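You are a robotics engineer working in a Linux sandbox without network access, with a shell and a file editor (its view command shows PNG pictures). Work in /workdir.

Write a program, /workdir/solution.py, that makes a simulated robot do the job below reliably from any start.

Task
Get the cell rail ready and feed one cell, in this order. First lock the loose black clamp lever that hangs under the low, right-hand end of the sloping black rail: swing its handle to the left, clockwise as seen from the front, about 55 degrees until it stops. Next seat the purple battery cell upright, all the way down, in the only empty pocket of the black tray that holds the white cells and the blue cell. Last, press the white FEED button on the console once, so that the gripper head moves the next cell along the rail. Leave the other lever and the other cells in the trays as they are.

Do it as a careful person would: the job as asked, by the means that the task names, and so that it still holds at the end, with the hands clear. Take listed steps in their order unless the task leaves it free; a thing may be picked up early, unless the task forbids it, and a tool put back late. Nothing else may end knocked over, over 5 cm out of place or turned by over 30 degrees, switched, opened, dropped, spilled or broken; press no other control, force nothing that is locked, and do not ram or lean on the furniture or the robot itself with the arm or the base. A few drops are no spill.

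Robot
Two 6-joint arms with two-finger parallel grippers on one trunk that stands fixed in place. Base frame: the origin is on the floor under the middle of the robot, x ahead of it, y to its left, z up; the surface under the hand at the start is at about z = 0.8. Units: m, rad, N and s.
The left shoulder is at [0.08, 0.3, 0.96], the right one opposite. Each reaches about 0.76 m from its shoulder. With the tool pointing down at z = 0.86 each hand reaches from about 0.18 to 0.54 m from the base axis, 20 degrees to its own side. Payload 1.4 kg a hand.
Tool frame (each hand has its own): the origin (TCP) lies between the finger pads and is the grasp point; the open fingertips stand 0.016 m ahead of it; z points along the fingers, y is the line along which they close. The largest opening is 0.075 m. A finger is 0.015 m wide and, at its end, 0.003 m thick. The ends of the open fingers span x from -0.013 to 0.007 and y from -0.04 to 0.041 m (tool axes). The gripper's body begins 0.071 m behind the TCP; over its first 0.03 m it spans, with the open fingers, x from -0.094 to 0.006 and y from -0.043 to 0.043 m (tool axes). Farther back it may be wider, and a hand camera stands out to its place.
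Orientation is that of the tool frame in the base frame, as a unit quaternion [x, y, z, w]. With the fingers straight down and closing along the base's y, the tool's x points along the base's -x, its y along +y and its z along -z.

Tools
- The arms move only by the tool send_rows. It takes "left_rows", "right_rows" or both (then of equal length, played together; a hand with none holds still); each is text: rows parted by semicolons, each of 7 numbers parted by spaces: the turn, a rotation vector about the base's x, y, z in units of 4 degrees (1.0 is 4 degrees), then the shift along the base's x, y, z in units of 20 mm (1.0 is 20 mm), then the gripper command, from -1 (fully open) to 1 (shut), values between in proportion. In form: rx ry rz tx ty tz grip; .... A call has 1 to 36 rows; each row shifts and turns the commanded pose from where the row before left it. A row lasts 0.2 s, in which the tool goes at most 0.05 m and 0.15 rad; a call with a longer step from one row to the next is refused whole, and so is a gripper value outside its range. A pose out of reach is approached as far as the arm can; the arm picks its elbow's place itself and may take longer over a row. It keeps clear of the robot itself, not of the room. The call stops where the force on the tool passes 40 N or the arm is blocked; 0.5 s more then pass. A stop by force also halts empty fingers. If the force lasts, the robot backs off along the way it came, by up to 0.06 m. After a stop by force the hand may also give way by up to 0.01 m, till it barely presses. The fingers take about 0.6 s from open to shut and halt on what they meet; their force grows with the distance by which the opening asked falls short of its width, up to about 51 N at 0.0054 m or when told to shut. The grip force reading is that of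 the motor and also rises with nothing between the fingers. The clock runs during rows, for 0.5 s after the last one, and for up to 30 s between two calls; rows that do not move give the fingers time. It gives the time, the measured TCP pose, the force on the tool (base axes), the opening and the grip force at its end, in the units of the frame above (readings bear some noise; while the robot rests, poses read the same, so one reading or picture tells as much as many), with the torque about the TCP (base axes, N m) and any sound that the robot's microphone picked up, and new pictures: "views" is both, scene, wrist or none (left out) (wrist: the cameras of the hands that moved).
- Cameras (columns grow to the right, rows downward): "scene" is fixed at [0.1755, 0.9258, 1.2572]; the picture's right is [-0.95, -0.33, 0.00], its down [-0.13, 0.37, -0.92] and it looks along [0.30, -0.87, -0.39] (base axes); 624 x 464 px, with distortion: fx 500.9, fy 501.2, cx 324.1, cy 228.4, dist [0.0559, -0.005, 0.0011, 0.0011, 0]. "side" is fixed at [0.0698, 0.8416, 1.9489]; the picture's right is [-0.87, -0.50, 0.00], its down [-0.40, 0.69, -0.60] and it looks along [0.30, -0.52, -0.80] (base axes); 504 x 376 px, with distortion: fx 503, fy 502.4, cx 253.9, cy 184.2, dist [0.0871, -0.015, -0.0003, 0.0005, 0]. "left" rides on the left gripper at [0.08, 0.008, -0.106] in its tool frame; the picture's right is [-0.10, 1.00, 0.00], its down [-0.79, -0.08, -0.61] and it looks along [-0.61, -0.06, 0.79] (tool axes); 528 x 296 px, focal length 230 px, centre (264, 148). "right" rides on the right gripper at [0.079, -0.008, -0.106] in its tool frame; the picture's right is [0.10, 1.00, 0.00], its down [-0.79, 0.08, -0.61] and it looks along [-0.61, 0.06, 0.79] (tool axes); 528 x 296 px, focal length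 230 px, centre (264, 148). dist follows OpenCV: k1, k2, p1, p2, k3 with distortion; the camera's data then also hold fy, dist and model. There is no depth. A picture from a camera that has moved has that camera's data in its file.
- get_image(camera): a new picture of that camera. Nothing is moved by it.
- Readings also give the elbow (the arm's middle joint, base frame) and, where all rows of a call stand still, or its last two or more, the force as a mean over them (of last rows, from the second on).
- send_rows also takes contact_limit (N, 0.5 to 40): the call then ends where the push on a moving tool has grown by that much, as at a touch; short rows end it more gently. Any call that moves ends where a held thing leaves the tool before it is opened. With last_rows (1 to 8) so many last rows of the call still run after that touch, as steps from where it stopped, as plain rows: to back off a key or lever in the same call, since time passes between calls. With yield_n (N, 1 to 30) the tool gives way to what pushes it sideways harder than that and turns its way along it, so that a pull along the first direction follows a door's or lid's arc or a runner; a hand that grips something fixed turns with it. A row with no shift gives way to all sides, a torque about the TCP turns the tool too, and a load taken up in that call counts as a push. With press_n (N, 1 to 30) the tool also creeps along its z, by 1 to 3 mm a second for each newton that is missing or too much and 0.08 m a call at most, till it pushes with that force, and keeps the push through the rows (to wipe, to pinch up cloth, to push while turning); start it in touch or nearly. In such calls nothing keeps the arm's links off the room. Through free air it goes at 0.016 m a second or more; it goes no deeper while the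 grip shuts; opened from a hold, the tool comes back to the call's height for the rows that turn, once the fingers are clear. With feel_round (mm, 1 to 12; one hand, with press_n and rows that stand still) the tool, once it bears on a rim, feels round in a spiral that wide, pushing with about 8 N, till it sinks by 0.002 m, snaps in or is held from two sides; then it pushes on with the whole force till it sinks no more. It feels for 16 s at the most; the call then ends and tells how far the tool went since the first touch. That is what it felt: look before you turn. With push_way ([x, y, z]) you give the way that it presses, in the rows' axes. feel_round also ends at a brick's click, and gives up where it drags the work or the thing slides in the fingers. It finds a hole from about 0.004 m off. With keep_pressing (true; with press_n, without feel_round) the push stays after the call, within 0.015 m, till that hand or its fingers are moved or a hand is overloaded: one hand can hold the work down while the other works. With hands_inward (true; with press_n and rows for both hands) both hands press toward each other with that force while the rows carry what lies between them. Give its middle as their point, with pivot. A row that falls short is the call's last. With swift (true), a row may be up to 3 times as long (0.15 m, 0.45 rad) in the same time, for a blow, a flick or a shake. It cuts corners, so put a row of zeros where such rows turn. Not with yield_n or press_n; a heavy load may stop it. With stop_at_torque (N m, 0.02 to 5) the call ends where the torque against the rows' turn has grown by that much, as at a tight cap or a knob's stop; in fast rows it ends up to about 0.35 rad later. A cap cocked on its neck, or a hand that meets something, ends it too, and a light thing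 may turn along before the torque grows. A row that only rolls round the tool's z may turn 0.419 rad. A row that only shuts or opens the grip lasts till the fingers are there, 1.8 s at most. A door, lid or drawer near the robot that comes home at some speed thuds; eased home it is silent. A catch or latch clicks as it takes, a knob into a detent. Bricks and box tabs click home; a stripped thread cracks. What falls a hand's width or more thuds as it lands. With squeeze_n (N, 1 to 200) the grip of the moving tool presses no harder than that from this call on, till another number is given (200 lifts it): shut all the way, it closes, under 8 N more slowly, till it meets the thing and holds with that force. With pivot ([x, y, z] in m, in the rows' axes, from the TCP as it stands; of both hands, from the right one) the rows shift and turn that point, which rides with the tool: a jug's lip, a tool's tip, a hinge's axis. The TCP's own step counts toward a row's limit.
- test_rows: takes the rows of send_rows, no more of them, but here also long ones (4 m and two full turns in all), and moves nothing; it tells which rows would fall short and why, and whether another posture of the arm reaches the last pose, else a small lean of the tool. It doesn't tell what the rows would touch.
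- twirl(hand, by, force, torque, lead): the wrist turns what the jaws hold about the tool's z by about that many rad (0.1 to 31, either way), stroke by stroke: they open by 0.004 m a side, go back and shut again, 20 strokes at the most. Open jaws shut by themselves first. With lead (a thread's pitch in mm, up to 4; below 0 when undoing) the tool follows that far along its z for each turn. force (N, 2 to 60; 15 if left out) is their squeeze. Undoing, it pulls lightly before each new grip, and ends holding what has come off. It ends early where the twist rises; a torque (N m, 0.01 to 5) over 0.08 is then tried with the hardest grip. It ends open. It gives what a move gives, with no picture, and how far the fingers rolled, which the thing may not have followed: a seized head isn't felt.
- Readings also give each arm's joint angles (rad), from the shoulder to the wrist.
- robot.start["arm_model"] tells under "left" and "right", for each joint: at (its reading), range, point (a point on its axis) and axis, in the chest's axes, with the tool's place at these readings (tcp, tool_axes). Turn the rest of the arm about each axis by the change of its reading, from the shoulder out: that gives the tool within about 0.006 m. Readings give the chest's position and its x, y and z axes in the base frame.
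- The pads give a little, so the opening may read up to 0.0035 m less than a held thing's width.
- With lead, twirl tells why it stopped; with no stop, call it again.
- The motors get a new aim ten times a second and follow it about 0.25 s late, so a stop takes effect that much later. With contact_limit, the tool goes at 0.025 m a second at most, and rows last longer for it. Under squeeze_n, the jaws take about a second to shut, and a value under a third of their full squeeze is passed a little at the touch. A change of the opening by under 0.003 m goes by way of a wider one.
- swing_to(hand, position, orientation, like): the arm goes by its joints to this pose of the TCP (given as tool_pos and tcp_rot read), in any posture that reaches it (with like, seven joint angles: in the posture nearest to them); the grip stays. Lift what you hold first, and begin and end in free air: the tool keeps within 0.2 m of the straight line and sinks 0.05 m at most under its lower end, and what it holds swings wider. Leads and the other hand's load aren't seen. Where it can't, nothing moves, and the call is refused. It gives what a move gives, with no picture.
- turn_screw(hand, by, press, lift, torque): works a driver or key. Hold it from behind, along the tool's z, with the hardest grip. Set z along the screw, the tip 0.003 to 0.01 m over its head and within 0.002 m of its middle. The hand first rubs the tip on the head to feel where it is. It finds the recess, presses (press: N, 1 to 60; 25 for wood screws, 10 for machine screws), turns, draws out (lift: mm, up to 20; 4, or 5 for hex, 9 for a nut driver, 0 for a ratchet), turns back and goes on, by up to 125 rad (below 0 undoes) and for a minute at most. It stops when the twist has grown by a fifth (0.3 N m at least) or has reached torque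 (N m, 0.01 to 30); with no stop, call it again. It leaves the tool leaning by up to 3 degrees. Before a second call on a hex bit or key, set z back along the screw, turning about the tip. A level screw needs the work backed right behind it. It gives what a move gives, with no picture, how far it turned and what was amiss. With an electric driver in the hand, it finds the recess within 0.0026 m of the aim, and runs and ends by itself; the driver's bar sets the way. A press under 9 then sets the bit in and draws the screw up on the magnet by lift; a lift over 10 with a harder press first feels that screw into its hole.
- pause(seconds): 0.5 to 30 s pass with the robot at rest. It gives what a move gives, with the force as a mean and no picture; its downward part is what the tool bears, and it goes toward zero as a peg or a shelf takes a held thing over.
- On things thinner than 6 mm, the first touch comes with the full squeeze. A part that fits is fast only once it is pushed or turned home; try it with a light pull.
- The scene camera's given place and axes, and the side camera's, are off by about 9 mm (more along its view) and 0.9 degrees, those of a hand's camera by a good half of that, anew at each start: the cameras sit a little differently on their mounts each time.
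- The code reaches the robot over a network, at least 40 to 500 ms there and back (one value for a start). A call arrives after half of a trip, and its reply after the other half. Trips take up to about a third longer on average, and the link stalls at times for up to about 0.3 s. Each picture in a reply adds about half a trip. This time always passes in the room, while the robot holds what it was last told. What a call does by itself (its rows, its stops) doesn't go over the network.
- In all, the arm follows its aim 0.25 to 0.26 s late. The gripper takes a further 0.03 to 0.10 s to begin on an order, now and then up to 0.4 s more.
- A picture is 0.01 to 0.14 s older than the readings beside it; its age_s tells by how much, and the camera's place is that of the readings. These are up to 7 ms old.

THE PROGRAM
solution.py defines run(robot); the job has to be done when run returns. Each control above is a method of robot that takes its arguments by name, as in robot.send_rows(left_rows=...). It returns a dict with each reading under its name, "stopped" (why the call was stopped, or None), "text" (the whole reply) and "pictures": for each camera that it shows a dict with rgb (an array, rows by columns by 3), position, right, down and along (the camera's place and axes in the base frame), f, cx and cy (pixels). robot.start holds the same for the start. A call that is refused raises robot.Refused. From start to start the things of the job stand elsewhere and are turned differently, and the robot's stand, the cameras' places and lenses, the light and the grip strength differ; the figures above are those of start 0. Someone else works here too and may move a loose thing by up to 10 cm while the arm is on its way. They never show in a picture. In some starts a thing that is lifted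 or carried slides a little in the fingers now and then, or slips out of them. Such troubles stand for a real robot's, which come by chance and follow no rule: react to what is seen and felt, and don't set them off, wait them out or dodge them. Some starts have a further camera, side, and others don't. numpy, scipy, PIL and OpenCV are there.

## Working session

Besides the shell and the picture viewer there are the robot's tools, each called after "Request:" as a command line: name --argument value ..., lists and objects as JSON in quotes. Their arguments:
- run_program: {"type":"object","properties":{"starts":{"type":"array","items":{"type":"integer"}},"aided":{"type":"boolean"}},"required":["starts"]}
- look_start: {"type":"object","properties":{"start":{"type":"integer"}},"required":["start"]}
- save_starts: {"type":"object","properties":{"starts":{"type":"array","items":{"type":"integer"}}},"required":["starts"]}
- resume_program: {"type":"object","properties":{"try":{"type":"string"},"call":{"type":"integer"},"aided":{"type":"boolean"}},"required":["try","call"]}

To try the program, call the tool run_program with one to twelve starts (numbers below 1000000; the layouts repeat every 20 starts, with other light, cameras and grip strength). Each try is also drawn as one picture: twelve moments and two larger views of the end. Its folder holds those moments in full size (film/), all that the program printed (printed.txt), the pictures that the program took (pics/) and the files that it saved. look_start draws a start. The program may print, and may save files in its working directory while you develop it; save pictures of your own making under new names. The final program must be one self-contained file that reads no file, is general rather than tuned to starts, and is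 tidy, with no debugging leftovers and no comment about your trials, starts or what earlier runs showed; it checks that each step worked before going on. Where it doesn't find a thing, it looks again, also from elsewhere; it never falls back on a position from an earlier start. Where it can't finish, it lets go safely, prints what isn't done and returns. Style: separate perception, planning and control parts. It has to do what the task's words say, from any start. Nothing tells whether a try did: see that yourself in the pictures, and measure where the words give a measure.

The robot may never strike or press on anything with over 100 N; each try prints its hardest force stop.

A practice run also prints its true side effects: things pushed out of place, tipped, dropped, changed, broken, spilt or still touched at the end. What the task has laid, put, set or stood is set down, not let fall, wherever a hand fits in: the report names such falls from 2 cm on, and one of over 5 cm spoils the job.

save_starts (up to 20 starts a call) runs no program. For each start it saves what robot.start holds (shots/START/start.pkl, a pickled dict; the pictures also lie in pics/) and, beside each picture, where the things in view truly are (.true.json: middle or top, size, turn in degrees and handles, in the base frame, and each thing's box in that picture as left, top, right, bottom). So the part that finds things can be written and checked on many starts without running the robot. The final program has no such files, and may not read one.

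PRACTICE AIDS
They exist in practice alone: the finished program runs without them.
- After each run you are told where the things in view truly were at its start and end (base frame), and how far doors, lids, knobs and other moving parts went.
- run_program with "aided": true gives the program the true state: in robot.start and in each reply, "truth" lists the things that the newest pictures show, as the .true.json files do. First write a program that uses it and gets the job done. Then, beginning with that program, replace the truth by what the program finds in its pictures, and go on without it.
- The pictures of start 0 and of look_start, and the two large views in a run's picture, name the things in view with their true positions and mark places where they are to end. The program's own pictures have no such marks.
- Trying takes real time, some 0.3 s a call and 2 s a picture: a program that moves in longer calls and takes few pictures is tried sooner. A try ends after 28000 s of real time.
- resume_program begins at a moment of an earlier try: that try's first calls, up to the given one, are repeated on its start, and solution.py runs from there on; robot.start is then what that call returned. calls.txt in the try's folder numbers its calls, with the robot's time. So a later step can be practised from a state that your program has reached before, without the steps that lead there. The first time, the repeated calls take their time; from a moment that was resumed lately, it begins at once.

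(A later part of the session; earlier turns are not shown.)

```bash
cd /workdir; cat src/a_geometry.py src/b_shapes.py src/c_photo.py
```

```text
"""Lock the rail's clamp lever, seat the purple cell in the black tray, then press FEED once.

Places are given in the bench frame: its origin lies on the table under the FEED button, x points
from the console's front to the rail, y to the left and z up. The hand camera finds that frame and
keeps track of it, which also makes up for the errors of the arm's own readings.

Parts: geometry, shapes, perception, planning, control, and the job that ties them together.
"""
from dataclasses import dataclass, replace
from itertools import product

import cv2
import numpy as np
from numpy.linalg import inv, norm, solve
from scipy.spatial.transform import Rotation


class Trouble(Exception):
    """A step cannot be finished."""


class Setback(Trouble):
    """An attempt has failed, but a new one may begin."""


# ======================================================================================
# Geometry
# ======================================================================================

X, Y, Z = np.eye(3)


def unit(v):
    return v / np.maximum(norm(v, axis=-1, keepdims=True), 1e-12)


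def rotation(vector):
    return Rotation.from_rotvec(vector).as_matrix()


def turn_of(matrix):
    return Rotation.from_matrix(matrix).as_rotvec()


def frame(place=(0, 0, 0), axes=np.eye(3)):
    pose = np.eye(4)
    pose[:3, :3], pose[:3, 3] = axes, place
    return pose


def motion(step):
    """The pose for a shift followed by a rotation vector."""
    return frame(step[:3], rotation(step[3:6]))


def flat(x, y, yaw):
    return frame((x, y, 0), rotation(Z * yaw))


def shifted(pose, by):
    return frame(pose[:3, 3] + by, pose[:3, :3])


def nudged(pose, step):
    """The pose shifted, and turned about its own origin, along the outer axes."""
    return frame(pose[:3, 3] + step[:3], rotation(step[3:]) @ pose[:3, :3])


def gap(start, end):
    """The step by which `nudged` turns one pose into the other."""
    return np.r_[end[:3, 3] - start[:3, 3], turn_of(end[:3, :3] @ start[:3, :3].T)]


def path_through(poses, stride, turn):
    """Poses along straight legs, at most a stride and a turn apart, without the first one."""
    path = []
    for start, end in zip(poses, poses[1:]):
        step = gap(start, end)
        count = int(max(norm(step[:3]) / stride, norm(step[3:]) / turn)) + 1
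        path += [nudged(start, step * (k + 1) / count) for k in range(count)]
    return path


def carry(pose, points):
    return points @ pose[:3, :3].T + pose[:3, 3]


def tool_pose(place, yaw=0.0, pitch=0.0, roll=0.0):
    """A tool pose from angles in degrees: fingers down at pitch 0, level along the yaw at 90."""
    yaw, pitch, roll = np.radians([yaw, pitch, roll])
    down = np.diag([-1.0, 1.0, -1.0])
    return frame(place, rotation(Z * yaw) @ rotation(-Y * pitch) @ down @ rotation(Z * roll))


def direction(yaw, pitch=90.0):
    """The way that the fingers point at such angles."""
    yaw, pitch = np.radians([yaw, pitch])
    return np.array([np.cos(yaw) * np.sin(pitch), np.sin(yaw) * np.sin(pitch), -np.cos(pitch)])


def bearing(v):
    return np.degrees(np.arctan2(v[1], v[0]))


def slopes(function, at):
    """A function's value and its numerical Jacobian."""
    value = function(at)
    return value, np.array([(function(at + 1e-6 * e) - value) / 1e-6 for e in np.eye(len(at))]).T


class Linkage:
    """Kinematics of one arm in the base frame."""

    JOINTS = [0, 1, 3, 4, 5, 6]

    def __init__(self, start, side):
        model = start["arm_model"][side]
        chest = frame(start["chest position"], np.array(start["chest axes"]).T)
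        self.side = side
        self.home = np.array(model["at"])[self.JOINTS]
        self.low, self.high = np.array(model["range"])[self.JOINTS].T
        self.points = carry(chest, np.array(model["point"])[self.JOINTS])
        self.axes = unit(np.array(model["axis"])[self.JOINTS] @ chest[:3, :3].T)
        self.tool = chest @ frame(model["tcp"], rotation(turn_of(np.array(model["tool_axes"]).T)))

    def read(self, reply):
        """The tool pose and the joint angles in a reply."""
        axes = Rotation.from_quat(reply[self.side + "_tcp_rot"]).as_matrix()
        angles = np.array(reply[self.side + "_joint angles"])[self.JOINTS]
        return frame(reply[self.side + "_tool_pos"], axes), angles

    def forward(self, angles):
        """The tool pose, its Jacobian and the places of the joints."""
        pose, axes, points = np.eye(4), np.empty((6, 3)), np.empty((6, 3))
        for i, turn in enumerate(rotation(self.axes * (angles - self.home)[:, None])):
            axes[i], points[i] = pose[:3, :3] @ self.axes[i], carry(pose, self.points[i])
            pose = pose @ frame(self.points[i] - turn @ self.points[i], turn)
        pose = pose @ self.tool
        return pose, np.vstack([np.cross(axes, pose[:3, 3] - points).T, axes.T]), points

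    def inverse(self, pose, seed):
        """Joint angles for a tool pose, and by about how far they miss it."""
        angles, weight = seed.copy(), np.array([1, 1, 1, 0.2, 0.2, 0.2])
        for _ in range(30):
            now, jacobian, _ = self.forward(angles)
            error, jacobian = gap(now, pose) * weight, jacobian * weight[:, None]
            if norm(error) < 2e-5:
                break
            step = solve(jacobian.T @ jacobian + 1e-5 * np.eye(6), jacobian.T @ error)
            angles = np.clip(angles + step * min(1, 0.4 / abs(step).max()), self.low, self.high)
        return angles, norm(error)
# ======================================================================================
# Shapes
#
# An outline is an array of point pairs. Each pair is a sample on an edge and a point just
# beyond it along that edge; the darker side is on the right for one who looks along the edge.
# ======================================================================================

CELL_RADIUS, CELL_LENGTH, CELL_WEIGHT, CAP_RADIUS = 0.0103, 0.070, 0.7, 0.0074
TRAY_HALF, TRAY_TOP, TRAY_FLOOR, POCKET_RADIUS = np.array([0.0405, 0.0785]), 0.026, 0.003, 0.0124
POCKETS = np.array([(x, y, 0) for x in (-0.019, 0.019) for y in (-0.057, -0.019, 0.019, 0.057)])
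BUTTON_TOP, BUTTON_PITCH, BUTTON_RADIUS = 0.0607, 0.040, 0.0085
LEVER_PIVOT = np.array([0.279, -0.192, 0.197])
LEVER_LOOSE, LEVER_LOCKED = -38.0, 17.0     # degrees from straight down, toward the left

# Corners of a finger: tool x, distance outward from its pad, tool z.
FINGER = np.array([(5.9, 0.36, 15.6), (6.4, 2.74, 14.8), (6.75, 7.35, -12.2), (7.2, 20.6, -45.1),
                   (-5.9, -0.2, 13.8), (-38.7, 1.27, -24.1), (7, 25, -60), (-20, 30, -72),
                   (-90, 0, -70), (0, 0, -72)]) / 1000

# Points spread over the gripper's body, the wrist and the camera, in tool axes.
HAND_BULK = np.array([*product((-94, -60, -27, 6), (-46, 0, 46), (-71, -110)),
                      *product((-135, -70, -5), (-40, 40), (-160, -230)),
                      *((x, y, z) for x, z in ((70, -113), (90, -98), (105, -118), (85, -133))
                        for y in (-23, 0, 23))]) / 1000


def line(start, end, count):
    start, end = np.array(start, float), np.array(end, float)
    points = start + (np.arange(count)[:, None] + 0.5) / count * (end - start)
    return np.stack([points, points + 1e-4 * unit(end - start)], 1)


def arc(centre, radius, start, end, count):
    """A level arc: brighter inside if it runs counter-clockwise as seen from above."""
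    angles = np.linspace(start, end, count)[:, None] + [0, 0.01 * np.sign(end - start)]
    return centre + radius * np.stack([np.cos(angles), np.sin(angles), 0 * angles], -1)


def dark_plate(x0, x1, y0, y1, z, counts):
    """The front, left, back and right edges of a dark level rectangle."""
    corners = [(x0, y0, z), (x0, y1, z), (x1, y1, z), (x1, y0, z), (x0, y0, z)]
    return [line(a, b, count) for a, b, count in zip(corners, corners[1:], counts)]


def finger_corners(side, opening):
    return (FINGER + Y * opening / 2) * [1, side, 1]


def finger_outline(opening):
    parts = []
    for side in (-1, 1):
        corners = finger_corners(side, opening)
        for a, b, count in ((0, 1, 3), (1, 2, 11), (2, 3, 11), (4, 0, 5), (5, 4, 12)):
            parts.append(line(*corners[[a, b][::side]], count)[1:-1])
    return np.vstack(parts)


def finger_body(opening):
    """Points spread over the fingers, in tool axes."""
    return np.vstack([np.linspace(*finger_corners(side, opening)[edge], 7)
                      for side in (-1, 1) for edge in ([1, 2], [2, 3], [4, 5], [0, 9])])


def machine_outline(eye):
    """Edges of the console and of the rail's two pillars as seen from a place."""
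    front, left, back, right = dark_plate(-0.035, 0.0872, -0.2469, 0.0249, 0.0517, (24, 12, 24, 12))
    parts = [front, left, back[:18], right[6:]]
    parts += dark_plate(0.0374, 0.071, -0.1628, 0.0069, 0.0534, (16, 5, 16, 5))
    parts.append(arc((0, -0.2128, 0.0531), 0.0268, 0.5 * np.pi, 1.4 * np.pi, 9))
    parts.append(line((0.079, -0.1853, 0.0517), (0.034, -0.1853, 0.0517), 5))
    parts.append(line((-0.0344, -0.351, 0), (-0.0344, -0.291, 0), 6))
    for y in -BUTTON_PITCH * np.arange(4):
        away = np.arctan2(y - eye[1], -eye[0])
        parts.append(arc((0, y, BUTTON_TOP + 0.0004), BUTTON_RADIUS, away - 1, away + 1, 5))
    foot, face, step = 0.2839, 0.3075, 0.016
    for y, height in ((-0.102, 0.21), (0.218, 0.15)):
        y0, y1 = y - 0.0616, y + 0.0616
        z0, z1 = step * (eye[1] > y0), step * (eye[1] < y1)
        parts += [line((foot, y0, 0), (foot, y1, 0), 12),
                  line((foot + 0.03, y0, z0), (foot, y0, z0), 3),
                  line((foot, y1, z1), (foot + 0.03, y1, z1), 3),
                  line((face, y + 0.014, step), (face, y - 0.014, step), 4)]
        for slot in (y - 0.02, y + 0.02):
            parts += [line((face, slot + 0.0036, 0.02), (face, slot + 0.0036, height), 9),
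                      line((face, slot - 0.0036, height), (face, slot - 0.0036, 0.02), 9)]
    return np.vstack(parts)


def lever_point(angle, radius):
    """A point on the handle's middle line; the handle flares toward the front."""
    return LEVER_PIVOT + rotation(X * np.radians(angle)) @ [0.013 - 0.28 * radius, 0, -radius]


def lever_outline(angle):
    root, tip = lever_point(angle, 0.012), lever_point(angle, 0.064)
    side = rotation(X * np.radians(angle)) @ -Y
    return np.vstack([line(root + 0.0062 * side, tip + 0.0048 * side, 14),
                      line(tip - 0.0048 * side, root - 0.0062 * side, 14)])


def block(x0, x1, y0, y1, z0, z1):
    """A solid: middle x and y, yaw, half sizes, radius that is added all round, bottom and top."""
    return (x0 + x1) / 2, (y0 + y1) / 2, 0, (x1 - x0) / 2, (y1 - y0) / 2, 0, z0, z1


def post(x, y, radius, top):
    return x, y, 0, 0, 0, radius, 0, top


def distance_to(solids, points):
    """The distance of each point from the nearest solid, negative inside."""
    x, y, yaw, half_x, half_y, radius, bottom, top = np.array(solids).T
    dx, dy, z = points[..., :1] - x, points[..., 1:2] - y, points[..., 2:]
    u = abs(dx * np.cos(yaw) + dy * np.sin(yaw)) - half_x
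    v = abs(dy * np.cos(yaw) - dx * np.sin(yaw)) - half_y

    def corner(a, b):
        return np.hypot(np.maximum(a, 0), np.maximum(b, 0)) + np.minimum(np.maximum(a, b), 0)

    return corner(corner(u, v) - radius, np.maximum(bottom - z, z - top)).min(-1)


def in_sight(solids, eye, points):
    """Which points no nearby solid hides from the eye."""
    rays = points[:, None] + np.arange(0.004, 0.16, 0.003)[:, None] * unit(eye - points)[:, None]
    return distance_to(solids, rays).min(1) > -0.0003


CONSOLE = [block(-0.040, 0.092, -0.252, 0.030, 0, 0.054),
           block(-0.013, 0.013, -0.173, 0.013, 0, 0.063),       # row of buttons
           block(-0.022, 0.076, -0.236, -0.190, 0, 0.092)]      # emergency stop and main switch
MACHINE = CONSOLE + [block(-0.036, 0.050, -0.353, -0.269, 0, 0.012),        # pusher's foot,
                     block(-0.026, 0.030, -0.334, -0.288, 0, 0.232),        # pillar
                     block(-0.045, 0.300, -0.360, -0.265, 0.230, 0.300),    # and beam
                     block(0.283, 0.450, -0.700, 0.290, 0, 0.230),          # pillars, labeller
                     block(0.262, 0.450, -0.300, 0.290, 0.140, 0.450),      # rail and levers
                     block(0.150, 0.262, 0.020, 0.045, 0.305, 0.330)]       # sensor arm


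@dataclass(frozen=True)
class Cell:
    """A cell by the middle of its bottom and the direction to its cap."""

    foot: np.ndarray
    axis: np.ndarray

    def at(self, height):
        return self.foot + height * self.axis

    @property
    def middle(self):
        return self.at(CELL_LENGTH / 2)

    @property
    def lowest(self):
        """The height of its lowest point."""
        return min(self.foot[2], self.at(CELL_LENGTH)[2]) - CELL_RADIUS * norm(self.axis[:2])

    @property
    def stands(self):
        return abs(self.axis[2]) > 0.95

    def flipped(self):
        return Cell(self.at(CELL_LENGTH), -self.axis)

    def slid(self, by):
        return Cell(self.at(-by), self.axis)

    def carried(self, pose):
        return Cell(carry(pose, self.foot), pose[:3, :3] @ self.axis)

    def frame(self, side):
        """A frame at the foot, with z along the cell and y as near to a direction as can be."""
        across = unit(np.cross(side, self.axis))
        return frame(self.foot, np.array([across, np.cross(self.axis, across), self.axis]).T)

    def ring(self, height, radius, count):
        pose = self.frame(np.eye(3)[abs(self.axis).argmin()])
        return carry(pose, arc(height * Z, radius, 0, 2 * np.pi, count + 1)[1:, 0])

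    def body(self):
        return np.vstack([self.ring(height, CELL_RADIUS, 8) for height in (0, 0.025, 0.05)])

    def varied(self, step):
        axis = rotation(step[3:]) @ self.axis
        return Cell(self.middle + step[:3] - axis * CELL_LENGTH / 2, axis)

    def outline(self, eye):
        """The silhouette as seen from a place, brighter inside."""
        level = (eye - self.foot) @ self.axis
        toward = eye - self.at(level)
        edge = np.arccos(CELL_RADIUS / max(norm(toward), 1.1 * CELL_RADIUS))
        over = 2 * np.pi * (level > CELL_LENGTH)
        under = 2 * np.pi * (level < 0)
        path = np.vstack([line((edge, 0), (edge, CELL_LENGTH), 16),
                          line((edge, CELL_LENGTH), (over - edge, CELL_LENGTH), 10)[1:-1],
                          line((-edge, CELL_LENGTH), (-edge, 0), 16),
                          line((-edge, 0), (edge - under, 0), 10)[1:-1]])
        angle, height, toward = path[..., :1], path[..., 1:], unit(toward)
        around = np.cos(angle) * toward + np.sin(angle) * np.cross(self.axis, toward)
        return self.at(height) + CELL_RADIUS * around


@dataclass(frozen=True)
class Tray:
    """The black tray by x, y and yaw, and the number of its empty pocket."""

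    place: np.ndarray
    empty: int = -1

    @property
    def pockets(self):
        return carry(flat(*self.place), POCKETS)
< truncated lines 365-375 >
... *TRAY_HALF, 0, 0, TRAY_TOP)] + [
            post(x, y, CELL_RADIUS, TRAY_FLOOR + CELL_LENGTH) for x, y, _ in self.filled]

    def outline(self, eye):
        """The tray's silhouette, the dark rings on its cells and the empty pocket's rim."""
        pose = flat(*self.place)
        (x, y), (eye_x, eye_y, _) = TRAY_HALF, carry(inv(pose), eye)
        faces_eye = eye_x < -x, eye_y > y, eye_x > x, eye_y < -y
        sides = dark_plate(-x, x, -y, y, 0, (30, 18, 30, 18))
        parts = [side + (0 if near else TRAY_TOP) * Z for side, near in zip(sides, faces_eye)]
        cap = arc((TRAY_FLOOR + CELL_LENGTH) * Z, CAP_RADIUS, 1.75 * np.pi, 0, 8)
        rim = arc(TRAY_TOP * Z, POCKET_RADIUS, 1.875 * np.pi, 0, 16)
        parts += [(rim if number == self.empty else cap) + at for number, at in enumerate(POCKETS)]
        return carry(pose, np.vstack(parts))
# ======================================================================================
# Perception
# ======================================================================================

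def sample(image, pixels, how=cv2.INTER_LINEAR):
    shape = pixels.shape[:-1] + image.shape[2:]
    if pixels.size == 0:
        return np.zeros(shape)
    grid = np.clip(pixels, -99, 9999).astype(np.float32).reshape(len(pixels), -1, 2)
    return cv2.remap(image, grid, None, how, borderMode=cv2.BORDER_REPLICATE).reshape(shape)


class Photo:
    """A hand camera's picture, with its colour cast taken out. Points are in camera axes."""

    def __init__(self, picture):
        rgb = np.asarray(picture["rgb"], np.float32)
        grey = rgb.mean(2)
        low, high = np.percentile(grey, [65, 92])
        white = np.median(rgb[(grey >= low) & (grey <= high)], 0)
        rgb = rgb * (170 / np.maximum(white, 1)).astype(np.float32)
        self.focal, self.centre = picture["f"], np.array([picture["cx"], picture["cy"]]) - 0.5
        self.light = (rgb.max(2) + rgb.mean(2)) / 2
        self.colour = rgb
        self.red, self.green, self.blue = cv2.split(cv2.GaussianBlur(rgb, (0, 0), 1.0) + 6)
        self.purple = np.minimum(self.red, self.blue) - self.green
        smooth = np.log(cv2.GaussianBlur(self.light, (0, 0), 1.5) + 20)
        rise = np.dstack([cv2.Sobel(smooth, -1, 1, 0), cv2.Sobel(smooth, -1, 0, 1)]) / 8
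        self.rise = rise / (norm(rise, axis=2, keepdims=True) + 0.04)
        self.covered = np.zeros(grey.shape, np.uint8)
        self.pose, self.anchored = np.eye(4), False

    @property
    def eye(self):
        return self.pose[:3, 3]

    def project(self, points):
        return points[..., :2] / np.maximum(points[..., 2:], 1e-3) * self.focal + self.centre

    def pixels(self, places):
        """Where places in the frame of `pose` show."""
        return self.project(carry(inv(self.pose), places))

    def spot(self, pixel, height):
        """The place at a given height that a pixel shows, in the frame of `pose`."""
        ray = self.pose[:3, :3] @ np.r_[(pixel - self.centre) / self.focal, 1]
        return self.eye + ray * (height - self.eye[2]) / min(ray[2], -1e-3)

    def hull(self, pixels, border=0):
        """A mask of the convex hull of pixels."""
        corners = cv2.convexHull(np.clip(pixels, -3000, 3000).round().astype(np.int32))
        mask = cv2.fillConvexPoly(np.zeros_like(self.covered), corners, 1)
        return cv2.polylines(mask, [corners], True, 1, max(2 * border, 1))

    def cover(self, points):
        """Leave out the part of the picture behind a convex body."""
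        self.covered = self.covered | self.hull(self.project(points), 3)

    def shows(self, pixels, margin=3):
        rows, columns = self.covered.shape
        inside = ((pixels > margin) & (pixels < [columns - 1 - margin, rows - 1 - margin])).all(-1)
        return inside & (sample(self.covered, pixels, cv2.INTER_NEAREST) == 0)

    def trace(self, outline):
        """An outline's pixels and their normals toward the brighter side."""
        pixels = self.project(outline)
        along = unit(pixels[..., 1, :] - pixels[..., 0, :])
        return pixels[..., 0, :], along[..., ::-1] * [1, -1]

    def brightening(self, strips):
        """How steeply the brightness rises along strips of half-pixel steps."""
        profile = sample(self.light, strips, cv2.INTER_CUBIC).mean(2)
        return profile[:, 6:-4] - profile[:, 4:-6]

    def purpling(self, strips):
        """How sharply the colour changes along such strips where they turn purple."""
        profile = sample(self.colour, strips, cv2.INTER_CUBIC).mean(2)
        purple = np.clip(sample(self.purple / (self.green + 25), strips).mean(2), 0, 0.2)
        turning = np.clip(purple[:, 10:] - purple[:, :-10] + 0.015, 0, 0.1) / 0.1
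        return norm(profile[:, 6:-4] - profile[:, 4:-6], axis=2) * turning

    def match(self, outlines):
        """How well each of several placings of an outline lies on edges."""
        pixels, normals = self.trace(outlines)
        rise = (sample(self.rise, pixels) * normals).sum(-1)
        return (np.maximum(rise, 0) ** 2 * self.shows(pixels)).sum(-1)

    def blobs(self, mask, least):
        """The pixel lists of a mask's patches, largest first."""
        count, labels, stats, _ = cv2.connectedComponentsWithStats(
            (mask & (self.covered == 0)).astype(np.uint8))
        order = sorted(range(1, count), key=lambda i: -stats[i, cv2.CC_STAT_AREA])
        return [np.argwhere(labels == i)[:, ::-1] for i in order[:25]
                if stats[i, cv2.CC_STAT_AREA] >= least]


def snap(edges, pixels, normals, reach):
    """The strongest edge near each pixel along its normal, and whether there is one."""
    steps = np.arange(-reach - 3, reach + 3.01, 0.5)
    rays = pixels[:, None] + steps[:, None] * normals[:, None]
    beside = (normals[:, ::-1] * [1, -1])[:, None]
    rise, steps = edges(np.stack([rays - beside, rays, rays + beside], 2)), steps[5:-5]
    best = np.argmax((rise * (1 - 0.3 * (steps / reach) ** 2))[:, 1:-1], 1) + 1
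    before, peak, after = (rise[np.arange(len(best)), best + k] for k in (-1, 0, 1))
    shift = np.clip(0.5 * (before - after) / np.minimum(before - 2 * peak + after, -1e-6), -1, 1)
    glare = 0.11        # bright areas bleed into dark ones by about this many pixels
    found = pixels + (steps[best] + 0.5 * shift + glare)[:, None] * normals
    return found, (peak > 4) & (peak >= before) & (peak >= after)


@dataclass
class Fit:
    values: np.ndarray
    covariance: np.ndarray
    shown: int
    hits: int

    @property
    def share(self):
        return self.hits / max(self.shown, 1)


def best_start(photo, outline_at, mean, covariance):
    """Of many parameters drawn round a mean, those whose outline lies best on edges."""
    starts = np.vstack([mean, np.random.default_rng(0).multivariate_normal(mean, covariance, 500)])
    return starts[photo.match(np.array([outline_at(start) for start in starts])).argmax()]


def fit_outline(photo, edges, outline_at, covariance, start=None, reaches=(4, 3, 2, 2), noise=0.5):
    """Fit parameters, expected at zero with a covariance, so that their outline lies on edges."""
    prior = information = inv(covariance)
    values = np.zeros(len(prior)) if start is None else np.array(start, float)
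    for reach in reaches:
        pixels, normals = photo.trace(outline_at(values))
        found, good = snap(edges, pixels, normals, reach)
        shown = photo.shows(pixels)
        good &= shown

        def misses(trial):
            return ((photo.project(outline_at(trial)[good, 0]) - found[good]) * normals[good]).sum(1)

        for _ in range(3):
            miss, jacobian = slopes(misses, values)
            weighted = jacobian.T / (1 + (miss / (0.6 * noise * reach)) ** 2) ** 2 / noise ** 2
            information = weighted @ jacobian + prior
            values = values - solve(information, weighted @ miss + prior @ values)
    return Fit(values, inv(information), shown.sum(), (abs(misses(values)) < 1.6 * noise).sum())


def camera_pose(picture):
    axes = np.array([picture["right"], picture["down"], picture["along"]]).T
    return frame(picture["position"], rotation(turn_of(axes)))


def find_mount(picture, stated, opening):
    """The camera's true pose on the tool, from where the open fingers are in its picture."""
    photo, outline = Photo(picture), carry(inv(stated), finger_outline(opening))
    across, along = np.arange(-0.012, 0.0121, 0.0015), np.arange(-0.021, 0.0211, 0.003)
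    shifts = np.array(list(product(across, across, along)))
    best = shifts[photo.match(outline - shifts[:, None, None]).argmax()]
    fit = fit_outline(photo, photo.brightening, lambda step: carry(inv(motion(step)), outline),
                      np.diag([0.003, 0.003, 0.006, 0.006, 0.006, 0.006]) ** 2, np.r_[best, 0, 0, 0])
    return stated @ motion(fit.values) if fit.share > 0.6 else None


def find_buttons(photo, table):
    """Rough poses of the bench frame, from rows of a blue, a yellow and a green button."""
    red, green, blue = photo.red, photo.green, photo.blue
    masks = ((blue > 1.35 * red) & (blue > 1.15 * green) & (blue > 80),
             (red > 1.4 * blue) & (green > 1.25 * blue) & (red > green) & (red > 100),
             (green > 1.25 * red) & (green > 1.15 * blue) & (green > 80))
    places = [[photo.spot(blob.mean(0), table + BUTTON_TOP) for blob in photo.blobs(mask, 12)]
              for mask in masks]
    rows = []
    for first, middle, last in product(*places):
        stretch = abs(np.log(norm(first - last) / (2 * BUTTON_PITCH) + 1e-9))
        bend = norm(first + last - 2 * middle) / BUTTON_PITCH
        if stretch < 0.3 and bend < 0.25:
            left = unit(first - last)
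            origin = middle + 2 * BUTTON_PITCH * left - BUTTON_TOP * Z
            rows.append((stretch + bend, frame(origin, np.array([np.cross(left, Z), left, Z]).T)))
    return [pose for _, pose in sorted(rows, key=lambda row: row[0])[:3]]


class Tracker:
    """A Kalman filter that turns one arm's readings into true poses in the bench frame.

    Its state holds corrections of the base's pose, of the joints' zeros and scales, and of the
    tool's pose on the wrist. Each picture of the machine improves them.
    """

    SPREAD = np.r_[0.04, 0.04, 0.02, 0.01, 0.01, 0.12, [0.01] * 3, [0.03] * 3, [0.004] * 6,
                   [0.001] * 3, [0.005] * 3]
    PLAY = 0.002        # rad of backlash in each joint

    def __init__(self, linkage, start):
        self.linkage, self.side = linkage, linkage.side
        self.stated_mount = inv(linkage.read(start)[0]) @ camera_pose(start["pictures"][self.side])
        self.mount = None
        self.base, self.found = np.eye(4), False
        self.state, self.covariance = np.zeros(24), np.diag(self.SPREAD ** 2)
        self.calibrate(start)

    def calibrate(self, reply):
        if self.mount is None:
            self.mount = find_mount(reply["pictures"][self.side], self.stated_mount,
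                                    reply[self.side + "_width"])
        return self.mount is not None

    def true_pose(self, read, angles, state=None):
        state = self.state if state is None else state
        bent = angles + state[6:12] + state[12:18] * (angles - self.linkage.home)
        bend = self.linkage.forward(bent)[0] @ inv(self.linkage.forward(angles)[0])
        return motion(state[:6]) @ self.base @ bend @ read @ motion(state[18:])

    def angles_for(self, pose, seed):
        """The joint readings at which the tool truly has a pose, and by how far it misses it."""
        state, home = self.state, self.linkage.home
        aim = inv(self.stand) @ pose @ inv(motion(state[18:]))
        bent, miss = self.linkage.inverse(aim, seed)
        return home + (bent - home - state[6:12]) / (1 + state[12:18]), miss

    @property
    def stand(self):
        """The pose of the robot's base."""
        return motion(self.state[:6]) @ self.base

    def torques(self, angles, push):
        """The joint torques that give a force and a torque at the tool."""
        return self.linkage.forward(angles)[1].T @ (push.reshape(2, 3) @ self.stand[:3, :3]).ravel()

    def develop(self, reply):
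        """A reply's photo at its expected pose, with the gripper left out."""
        photo = Photo(reply["pictures"][self.side])
        to_camera = inv(self.mount)
        for side in (-1, 1):
            corners = carry(to_camera, finger_corners(side, reply[self.side + "_width"]))
            photo.cover(corners[[0, 1, 2, 4, 5]])
            photo.cover(corners[[2, 3, 5, 6, 7, 8, 9]])
        body = np.array(list(product((-0.094, 0.006), (-0.045, 0.045), (-0.062, -0.09))))
        photo.cover(carry(to_camera, body))
        photo.pose = self._camera(reply, self.state)
        return photo

    def _camera(self, reply, state):
        read = camera_pose(reply["pictures"][self.side]) @ inv(self.stated_mount)
        return self.true_pose(read, self.linkage.read(reply)[1], state) @ self.mount

    def search(self, reply, table):
        """Look for the console in a reply's picture; tells whether the bench frame is now known."""
        if self.calibrate(reply):
            for bench in find_buttons(self.develop(reply), table):
                self.base = inv(bench)
                if self.update(reply, self.develop(reply), least=100):
                    self.found = True
                    return True
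                self.base = np.eye(4)
        return False

    def update(self, reply, photo, least=12):
        """Correct the photo's pose and the filter by the machine's edges, if enough are seen."""
        expected = photo.pose
        _, effect = slopes(lambda s: gap(np.eye(4), inv(expected) @ self._camera(reply, s)), self.state)
        play = self.PLAY * effect[:, 6:12]
        spread = (effect @ self.covariance @ effect.T + play @ play.T
                  + np.diag([3e-4] * 3 + [7e-4] * 3) ** 2)
        outline = carry(inv(expected), machine_outline(photo.eye))

        def placing(part):
            return lambda step: carry(inv(motion(step)), part)

        def fitted(part, start, reaches):
            return fit_outline(photo, photo.brightening, placing(part), spread, start, reaches)

        fit = fitted(outline, None, (5, 3, 2, 2))
        if fit.share < 0.75:
            console = outline[carry(expected, outline)[:, 0, 0] < 0.1]
            rough = fitted(console, None, (12, 9, 7, 5, 3, 2))
            start = best_start(photo, placing(outline), rough.values, 4 * rough.covariance)
            fit = max(fit, fitted(outline, start, (5, 3, 2, 2)), key=lambda f: f.hits)
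        if fit.hits < least or fit.share < 0.55 or fit.values @ solve(spread, fit.values) > 50:
            return False
        gain = self.covariance @ effect.T @ inv(spread)
        self.state = self.state + gain @ fit.values
        self.covariance = self.covariance - gain @ (spread - fit.covariance) @ gain.T
        photo.pose, photo.anchored = expected @ motion(fit.values), True
        return True
```

```bash
cd /workdir; sed -n 205,228p src/b_shapes.py; cat src/d_things.py src/e_planning.py
```

```text
class Tray:
    """The black tray by x, y and yaw, and the number of its empty pocket."""

    place: np.ndarray
    empty: int = -1

    @property
    def pockets(self):
        return carry(flat(*self.place), POCKETS)

    @property
    def filled(self):
        return [pocket for number, pocket in enumerate(self.pockets) if number != self.empty]

    @property
    def seat(self):
        return self.pockets[self.empty] + TRAY_FLOOR * Z

    def solids(self):
        return [(*self.place, *TRAY_HALF, 0, 0, TRAY_TOP)] + [
            post(x, y, CELL_RADIUS, TRAY_FLOOR + CELL_LENGTH) for x, y, _ in self.filled]

    def outline(self, eye):
        """The tray's silhouette, the dark rings on its cells and the empty pocket's rim."""
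def lever_angle(photo):
    """The handle's angle, or None if it does not stand out."""
    angles = np.arange(LEVER_LOOSE - 12, LEVER_LOCKED + 12, 0.5)
    outlines = carry(inv(photo.pose), np.array([lever_outline(angle) for angle in angles]))
    scores = np.sqrt(np.prod([photo.match(side) for side in np.hsplit(outlines, 2)], 0))
    return angles[scores.argmax()] if scores.max() > 1.5 else None


def fit_tray(photo, tray, spread):
    """The tray near a guess, and the fit that found it."""
    outline = tray.outline(photo.eye)
    steep = unit(photo.eye - outline[:, 0])[:, 2] > 0.13
    outline = outline[steep & in_sight(tray.solids() + CONSOLE, photo.eye, outline[:, 0])]
    outline, to_camera = carry(inv(flat(*tray.place)), outline), inv(photo.pose)
    covariance = np.diag([spread, spread, 12 * spread]) ** 2

    def outline_at(step):
        return carry(to_camera @ flat(*(tray.place + step)), outline)

    start = best_start(photo, outline_at, np.zeros(3), covariance / 4)
    fit = fit_outline(photo, photo.brightening, outline_at, covariance, start)
    return replace(tray, place=tray.place + fit.values), fit


CAP_MARK = 0.02     # a cap marks more than this, a cell's plain bottom less


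def cap_marks(photo, cells):
    """How clearly each cell's cap shows as a dark ring in a bright rim; NaN where it is hidden."""
    def ring(radius):
        return photo.pixels(np.array([cell.ring(CELL_LENGTH, radius, 20) for cell in cells]))

    rim, dark = ring(0.0093), ring(0.0062)
    bright = sample(photo.light, rim)
    marks = np.percentile((bright - sample(photo.light, dark)) / (bright + 40), 40, axis=1)
    return np.where(photo.shows(rim).mean(1) > 0.8, marks, np.nan)


def find_tray(photo):
    """The black tray around the blue cell, if it and its only empty pocket can be made out."""
    red, green, blue = photo.red, photo.green, photo.blue
    top, guesses = TRAY_FLOOR + CELL_LENGTH, []
    for blob in photo.blobs((blue > 1.4 * red) & (green > 1.2 * red) & (blue > green), 15):
        spots = np.array([photo.spot(pixel, top) for pixel in cv2.convexHull(blob)[:, 0]])
        far = spots[norm(spots - photo.eye, axis=1).argmax()]
        cell = far - CELL_RADIUS * unit((far - photo.eye) * [1, 1, 0])
        if norm(cell) < 0.5 and cell[0] < 0.27 and distance_to(CONSOLE, cell - 0.04 * Z) > 0.005:
            guesses += [Tray(np.r_[(cell - rotation(Z * yaw) @ pocket)[:2], yaw])
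                        for yaw in np.radians(np.arange(-90, 90, 5)) for pocket in POCKETS]
    if not guesses:
        return None
    outlines = np.array([tray.outline(photo.eye) for tray in guesses])
    shifts = np.array(list(product(*[np.arange(-0.016, 0.017, 0.004)] * 2, [0])))
    scores = np.array([photo.match(carry(inv(photo.pose), outlines + shift))
                       for shift in shifts])
    best = [Tray(guesses[i].place + shifts[scores[:, i].argmax()])
            for i in np.argsort(-scores.max(0))[:6]]
    tray, fit = max((fit_tray(photo, tray, 0.005) for tray in best), key=lambda f: f[1].hits)
    marks = cap_marks(photo, [Cell(pocket + TRAY_FLOOR * Z, Z) for pocket in tray.pockets])
    if fit.hits < 45 or fit.share < 0.55:
        return None
    empty = np.flatnonzero(marks < 0.3 * np.nanmedian(marks))
    return fit_tray(photo, replace(tray, empty=empty[0]), 0.003)[0] if len(empty) == 1 else None


def fit_cell(photo, cell, freedom, solids, reaches=(6, 4, 3, 3)):
    """The purple cell near a guess; the rows of `freedom` are its likely shifts and turns."""
    keep = in_sight(solids, photo.eye, cell.outline(photo.eye)[:, 0])
    to_camera = inv(photo.pose)
    fit = fit_outline(photo, photo.purpling,
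                      lambda v: carry(to_camera, cell.varied(v @ freedom).outline(photo.eye)[keep]),
                      np.eye(len(freedom)), reaches=reaches, noise=0.8)
    return cell.varied(fit.values @ freedom), fit


def purple_blobs(photo):
    red, green, blue = photo.red, photo.green, photo.blue
    mask = (red > 1.13 * green) & (blue > 1.1 * green) & (red < 1.35 * blue) & (blue < 1.25 * red)
    return photo.blobs(mask & (red > 50), 50)


def overlap(photo, cell, blob):
    """The share that a cell's silhouette and a patch of the photo have in common."""
    outline = photo.pixels(cell.outline(photo.eye)[:, 0])
    first, second = (photo.hull(pixels) & (photo.covered == 0) for pixels in (outline, blob))
    return (first & second).sum() / max((first | second).sum(), 1)


def find_cell(photo, solids):
    """The loose purple cell; which of its ends is the cap is left open."""
    on_table = np.diag([0.02, 0.02, 0, 0, 0, 0.3])[[0, 1, 5]]
    for blob in purple_blobs(photo)[:2]:
        spots = np.array([photo.spot(pixel, CELL_RADIUS) for pixel in blob[::1 + len(blob) // 200]])
        way = np.linalg.svd(spots - spots.mean(0), full_matrices=False)[2][0]
        guesses = [Cell(photo.spot(blob.mean(0), CELL_LENGTH / 2) * [1, 1, 0], Z),
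                   Cell(spots.mean(0) - way * CELL_LENGTH / 2, way)]
        fits = [fit_cell(photo, guess, on_table, solids, (14, 10, 7, 5, 3, 3)) for guess in guesses]
        cell, fit = max(fits, key=lambda f: overlap(photo, f[0], blob))
        if overlap(photo, cell, blob) > 0.72 and fit.hits >= 18 and norm(cell.middle - photo.eye) < 0.55:
            return cell
    return None


def follow_cell(photo, cell, solids):
    """The loose cell, if it still is about where it was."""
    freedom = np.diag([0.004, 0.004, 0.001, 0, 0, 0.05])[[0, 1, 2, 5]]
    seen, fit = fit_cell(photo, cell, freedom, solids, (12, 8, 5, 3, 3))
    return seen if fit.hits >= 16 and fit.share > 0.5 and norm(fit.values) < 5 else None


def follow_tray(photo, tray):
    """The tray where it was last seen, else wherever it shows; None if it does not."""
    near, fit = fit_tray(photo, tray, 0.002)
    return near if fit.hits >= 10 and fit.share > 0.45 else find_tray(photo)


def foot_slide(photo, cell, solids):
    """How far beyond its supposed foot a cell's purple ends; 0 where that cannot be seen."""
    beyond = np.arange(-0.02, 0.035, 0.0005)
    ring = cell.ring(0, CELL_RADIUS, 20)
    front = ring[np.argsort(norm(ring - photo.eye, axis=1))[:7]]
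    strips = front[:, None] - beyond[:, None] * cell.axis
    pixels = photo.pixels(strips)
    shown = photo.shows(pixels) & np.array([in_sight(solids, photo.eye, strip) for strip in strips])
    ends = []
    for purple, visible in zip(sample(photo.purple, pixels), shown):
        level = np.median(purple[:25])
        end = np.cumsum(purple - level / 2).argmax()
        if level > 8 and visible[:end + 6].all():
            ends.append(beyond[end])
    return np.median(ends) if len(ends) > 1 else 0.0


def seated_cell(photo, tray):
    """The purple cell as it stands in the tray's empty pocket, at whatever depth; else None."""
    freedom = np.diag([0.001, 0.001, 0.008, 0.02, 0.02, 0])[:5]
    cell, fit = fit_cell(photo, Cell(tray.seat, Z), freedom, tray.solids() + CONSOLE)
    return cell if fit.hits >= 14 and fit.share > 0.6 else None


def display_text(photo):
    """How brightly the console's display is lit along its length; NaN where it is hidden."""
    grid = np.array([[(x, y, 0.0534) for x in np.linspace(0.046, 0.062, 9)]
                     for y in np.arange(-0.16, 0.004, 0.001)])
    pixels = photo.pixels(grid)
    lit = np.where(photo.shows(pixels), sample(photo.green, pixels), np.nan).mean(1)
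    return np.convolve(lit, np.ones(5) / 5, "valid")


def text_changed(before, after):
    both = np.isfinite(before + after)
    return both.sum() > 40 and np.corrcoef(before[both], after[both])[0, 1] < 0.75
# ======================================================================================
# Planning
# ======================================================================================

WIDEST, GRASP_OPENING, RELEASE_OPENING, LEVER_OPENING = 0.075, 0.06, 0.03, 0.036
IN_PADS, IN_TIPS = -0.002 * X, 0.008 * Z    # where a standing and a lying cell are held
OVER_CELL = CELL_LENGTH + 0.014
LIFT = 0.04 * Z     # from where the hand works to where its routes begin and end

# The way to the lever leads over the console and past the pusher; it ends with a view of it.
LEVER_WAY = [tool_pose((-0.08, -0.15, 0.23), 0, 30), tool_pose((0.08, -0.17, 0.20), 0, 50)]
LEVER_VIEWS = [tool_pose((0.17, -0.175, 0.19), 0, 68), tool_pose((0.14, -0.16, 0.21), -6, 58),
               tool_pose((0.20, -0.185, 0.19), 0, 74)]
LEVER_GATE = tool_pose((0.243, -0.195, 0.175), 0, 68)   # the camera is past the console here

# Places to search, the likeliest first, and free places in front of the console.
TRAY_PLACES = [(x, y, 0.04) for y in (0.13, 0.25, 0.0) for x in (-0.05, 0.08, -0.15)]
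CELL_PLACES = np.array(list(product((-0.29, -0.2, -0.09, 0.03, 0.15),
                                    (-0.42, -0.24, -0.06, 0.12, 0.3), [0.01])))
IN_FRONT = np.array([-0.18, -0.06, 0.01])
SPARE_PLACES = np.array(list(product((-0.22, -0.18, -0.14, -0.11), (-0.2, -0.15, -0.1, -0.05), [0])))


def lever_grip(angle, back=0.0):
    """The tool pose that holds the handle, or stands some way back from it."""
    level = tool_pose((0, 0, 0), pitch=86)[:3, :3]
    return frame(lever_point(angle, 0.047) - back * X, rotation(X * np.radians(angle)) @ level)


def grip_angle(tool):
    """The angle of the handle that a tool pose holds."""
    return bearing(tool[1:3, 1])


def planned_hold(lean, depth, where):
    """A cell in tool axes that is upright at a tool pitch of `lean`, held `depth` below its cap."""
    axis = tool_pose((0, 0, 0), pitch=lean)[2, :3]
    return Cell(where - (CELL_LENGTH - depth) * axis, axis)


UPRIGHT_HOLDS = [planned_hold(lean, depth, IN_PADS) for depth in (0.017, 0.012, 0.008)
                 for lean in (20, 25, 15, 30, 35, 10, 40, 44, 48, 0)]
SLANTED_HOLDS = [planned_hold(lean, 0.018, IN_TIPS) for lean in (55, 60, 50, 65, 70, -45, -50)]
CROSSWISE_HOLDS = [planned_hold(sign * lean, depth, IN_TIPS) for depth in (0.035, 0.015, 0.055)
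                   for lean in (90, 75, 105, 60, 120) for sign in (1, -1)]


def holding_pose(hold, cell, yaw):
    """The tool pose, heading along a yaw, that has a held cell where `cell` is."""
    return cell.frame(direction(yaw + 90)) @ inv(hold.frame(Y))


def heading_along(hold, cell):
    """The yaw at which a hold takes a lying cell from above."""
    return bearing(cell.axis) + 180 * (hold.axis[0] > 0)


def raised(pose, height):
    return shifted(pose, max(height - pose[2, 3], 0) * Z)


class Planner:
    """Finds poses and routes that one arm reaches and that keep clear of the known things."""

    def __init__(self, tracker, tray, reserve=0.0, bend=0.4):
        self.tracker, self.tray, self.reserve, self.bend = tracker, tray, reserve, bend
        self.shoulder = carry(tracker.stand, tracker.linkage.points[0])
        robot = [post(*self.shoulder[:2], 0.066, 0.26), post(*tracker.stand[:2, 3], 0.11, 0.8)]
        self.solids = MACHINE + robot + (tray.solids() if tray else [])

    def outward(self, place):
        return bearing(place - self.shoulder)

    def reaches(self, pose):
        """Whether the arm gets there with play left in its joints and a bend in its elbow."""
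        linkage = self.tracker.linkage
        angles, miss = self.tracker.angles_for(pose, linkage.home)
        slack = np.minimum(angles - linkage.low, linkage.high - angles).min()
        slack = min(slack, 1.21 - abs(angles[4] - np.pi / 2))
        return miss < 3e-4 and slack > 0.03 + 20 * self.reserve and angles[2] > self.bend

    def allows(self, poses, body, margin, floor=0.0):
        """Whether poses are in reach, with room round the hand and a margin round `body`."""
        points = np.array([carry(pose, np.vstack([body, HAND_BULK])) for pose in poses])
        if points[..., 2].min() < floor:
            return False
        room = distance_to(self.solids, points) - self.reserve
        clear = room.min() > margin and room[:, len(body):].min() > 0.01
        return clear and all(map(self.reaches, poses))

    def route(self, start, end, hold=None):
        """Waypoints up, across and down; a held cell is carried as low as is safe."""
        if hold:
            body, floor = np.vstack([finger_body(2 * CELL_RADIUS), hold.body()]), 0.012
        else:
            body, floor = finger_body(WIDEST), OVER_CELL
        yaw = self.outward((start + end)[:3, 3] / 2)
        between = tool_pose(self.shoulder * [1, 1, 0] + 0.28 * direction(yaw), yaw, 20)
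        for detour, height, tilt in product(([], [between]), np.arange(0.04, 0.23, 0.015), (0, 0.14)):
            legs = [raised(pose, height) @ frame(axes=rotation(-tilt * Y))
                    for pose in (start, *detour, end)]
            path = [pose for pose in legs[:1] + path_through(legs, 0.015, 0.15)
                    if norm(gap(start, pose) * [1, 1, 1, 0.1, 0.1, 0.1]) > 0.002]
            if not path or self.allows(path, body, 0.013, floor):
                return legs + [end]
        return None

    def view(self, place, yaw, slant, distance, floor):
        """A tool pose whose camera sees a place along a yaw, at a slant from straight down."""
        options = []
        for aside, pitch in product(range(-100, 101, 20), range(-60, 56, 5)):
            pose = tool_pose((0, 0, 0), self.outward(place) + aside, pitch)
            camera = pose @ self.tracker.mount
            for back, swerve in product(range(3), (0, 30, -30)):
                sight = direction(yaw + swerve, slant + 8 * back) * distance * (1 + 0.15 * back)
                right, down, ahead = sight @ camera[:3, :3]
                if abs(right) < 0.9 * ahead and -0.52 * ahead < down < -0.12 * ahead:
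                    cost = (0.6 * (right / ahead) ** 2 + 10 * (down / ahead + 0.27) ** 2
                            + abs(aside) / 200 + back / 8 + abs(swerve) / 70)
                    options.append((cost, shifted(pose, place - sight - camera[:3, 3])))
        poses = (pose for _, pose in sorted(options, key=lambda option: option[0])[:300])
        body = finger_body(WIDEST)
        return next((pose for pose in poses if self.allows([pose], body, 0.02, floor)), None)

    def put_yaw(self, hold, foot):
        """The best heading at which a held cell can be stood at a place, and let go."""
        goal, outward, body = Cell(foot, Z), self.outward(foot), finger_body(RELEASE_OPENING)
        options = []
        for aside in range(-92, 93, 4):
            pose = holding_pose(hold, goal, outward + aside)
            room = distance_to(self.solids, carry(pose, HAND_BULK)).min()
            eye = (pose @ self.tracker.mount)[:3, 3] + TRAY_TOP * Z
            shown = in_sight(self.solids, eye, goal.ring(TRAY_TOP, CELL_RADIUS, 8)).mean()
            options.append((abs(aside) - 60 * shown - 2500 * min(room, 0.02), aside, pose))
        for _, aside, pose in sorted(options):
            if self.allows([pose, shifted(pose, LIFT)], body, 0.001, 0.006):
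                return outward + aside
        return None

    def spare_places(self, near):
        free = SPARE_PLACES[distance_to(self.solids, SPARE_PLACES + 0.01 * Z) > 0.06]
        return sorted(free, key=lambda foot: norm(foot - near) - 2 * min(foot[0], -0.14))

    def standing_rest(self, hold, places):
        """A held cell as stood on the first place where that works, and the heading for it."""
        choices = ((Cell(foot, Z), self.put_yaw(hold, foot)) for foot in places)
        return next((choice for choice in choices if choice[1] is not None), None)

    def lying_rest(self, hold, places):
        """The same for a cell that is laid down so that another hold can stand it up."""
        body = finger_body(GRASP_OPENING)
        for place, aside in product(places, (100, -100, 80, -80, 180, 140, -140, 50, -50, 0)):
            way = direction(self.outward(place) + aside)
            goal = Cell(place + CELL_RADIUS * Z - way * CELL_LENGTH / 2, way)
            pose = holding_pose(hold, goal, heading_along(hold, goal))
            if (self.allows([pose, shifted(pose, LIFT)], body, 0.01, -0.003)
                    and any(self.grasp_yaw(other, goal) is not None for other in SLANTED_HOLDS)):
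                return goal, heading_along(hold, goal)
        return None

    def can_seat(self, hold):
        return self.put_yaw(hold, self.tray.seat) is not None

    def can_stand(self, hold):
        return self.standing_rest(hold, self.spare_places(IN_FRONT)[:4]) is not None

    def can_lay(self, hold):
        return self.lying_rest(hold, self.spare_places(IN_FRONT)[:4]) is not None

    def grasp_yaw(self, hold, cell):
        around = self.outward(cell.middle) + np.array([0, 20, -20, 40, -40, 65, -65, 90, -90])
        for yaw in around if cell.stands else [heading_along(hold, cell)]:
            pose = holding_pose(hold, cell, yaw)
            if self.allows([pose, shifted(pose, LIFT)], finger_body(GRASP_OPENING), 0.002):
                return yaw
        return None

    def button_pose(self):
        """The tool pose whose shut fingertips touch the middle of FEED."""
        for pitch, aside in product((25, 32, 18, 40), (0, -15, 15, -30, 30)):
            pose = tool_pose(BUTTON_TOP * Z, self.outward(np.zeros(3)) + aside, pitch)
            pose = pose @ frame(-FINGER[0] * [1, 0, 1])
            body = finger_body(0)
            if self.allows([pose, shifted(pose, LIFT)], body[body[:, 2] < -0.01], 0.015):
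                return pose
        raise Trouble("the FEED button cannot be reached")


def plan_grasp(tracker, tray, cell):
    """A hold and a heading to take the cell: to seat it, else to stand it up, else to turn it.

    Of the grasps that serve, it takes one that leaves room and reach to spare.
    """
    if not cell.stands:
        purposes = [(Planner.can_stand, SLANTED_HOLDS), (Planner.can_lay, CROSSWISE_HOLDS)]
    elif cell.axis[2] > 0:
        purposes = [(Planner.can_seat, UPRIGHT_HOLDS), (Planner.can_stand, UPRIGHT_HOLDS)]
    else:
        purposes = [(Planner.can_lay, [hold.flipped() for hold in SLANTED_HOLDS])]
    for (serves, holds), spare in product(purposes, ((0.003, 0.7), (0.002, 0.55), (0, 0.4))):
        planner = Planner(tracker, tray, *spare)
        for hold in holds:
            yaw = planner.grasp_yaw(hold, cell)
            if yaw is not None and serves(planner, hold):
                return hold, yaw
    return None
```

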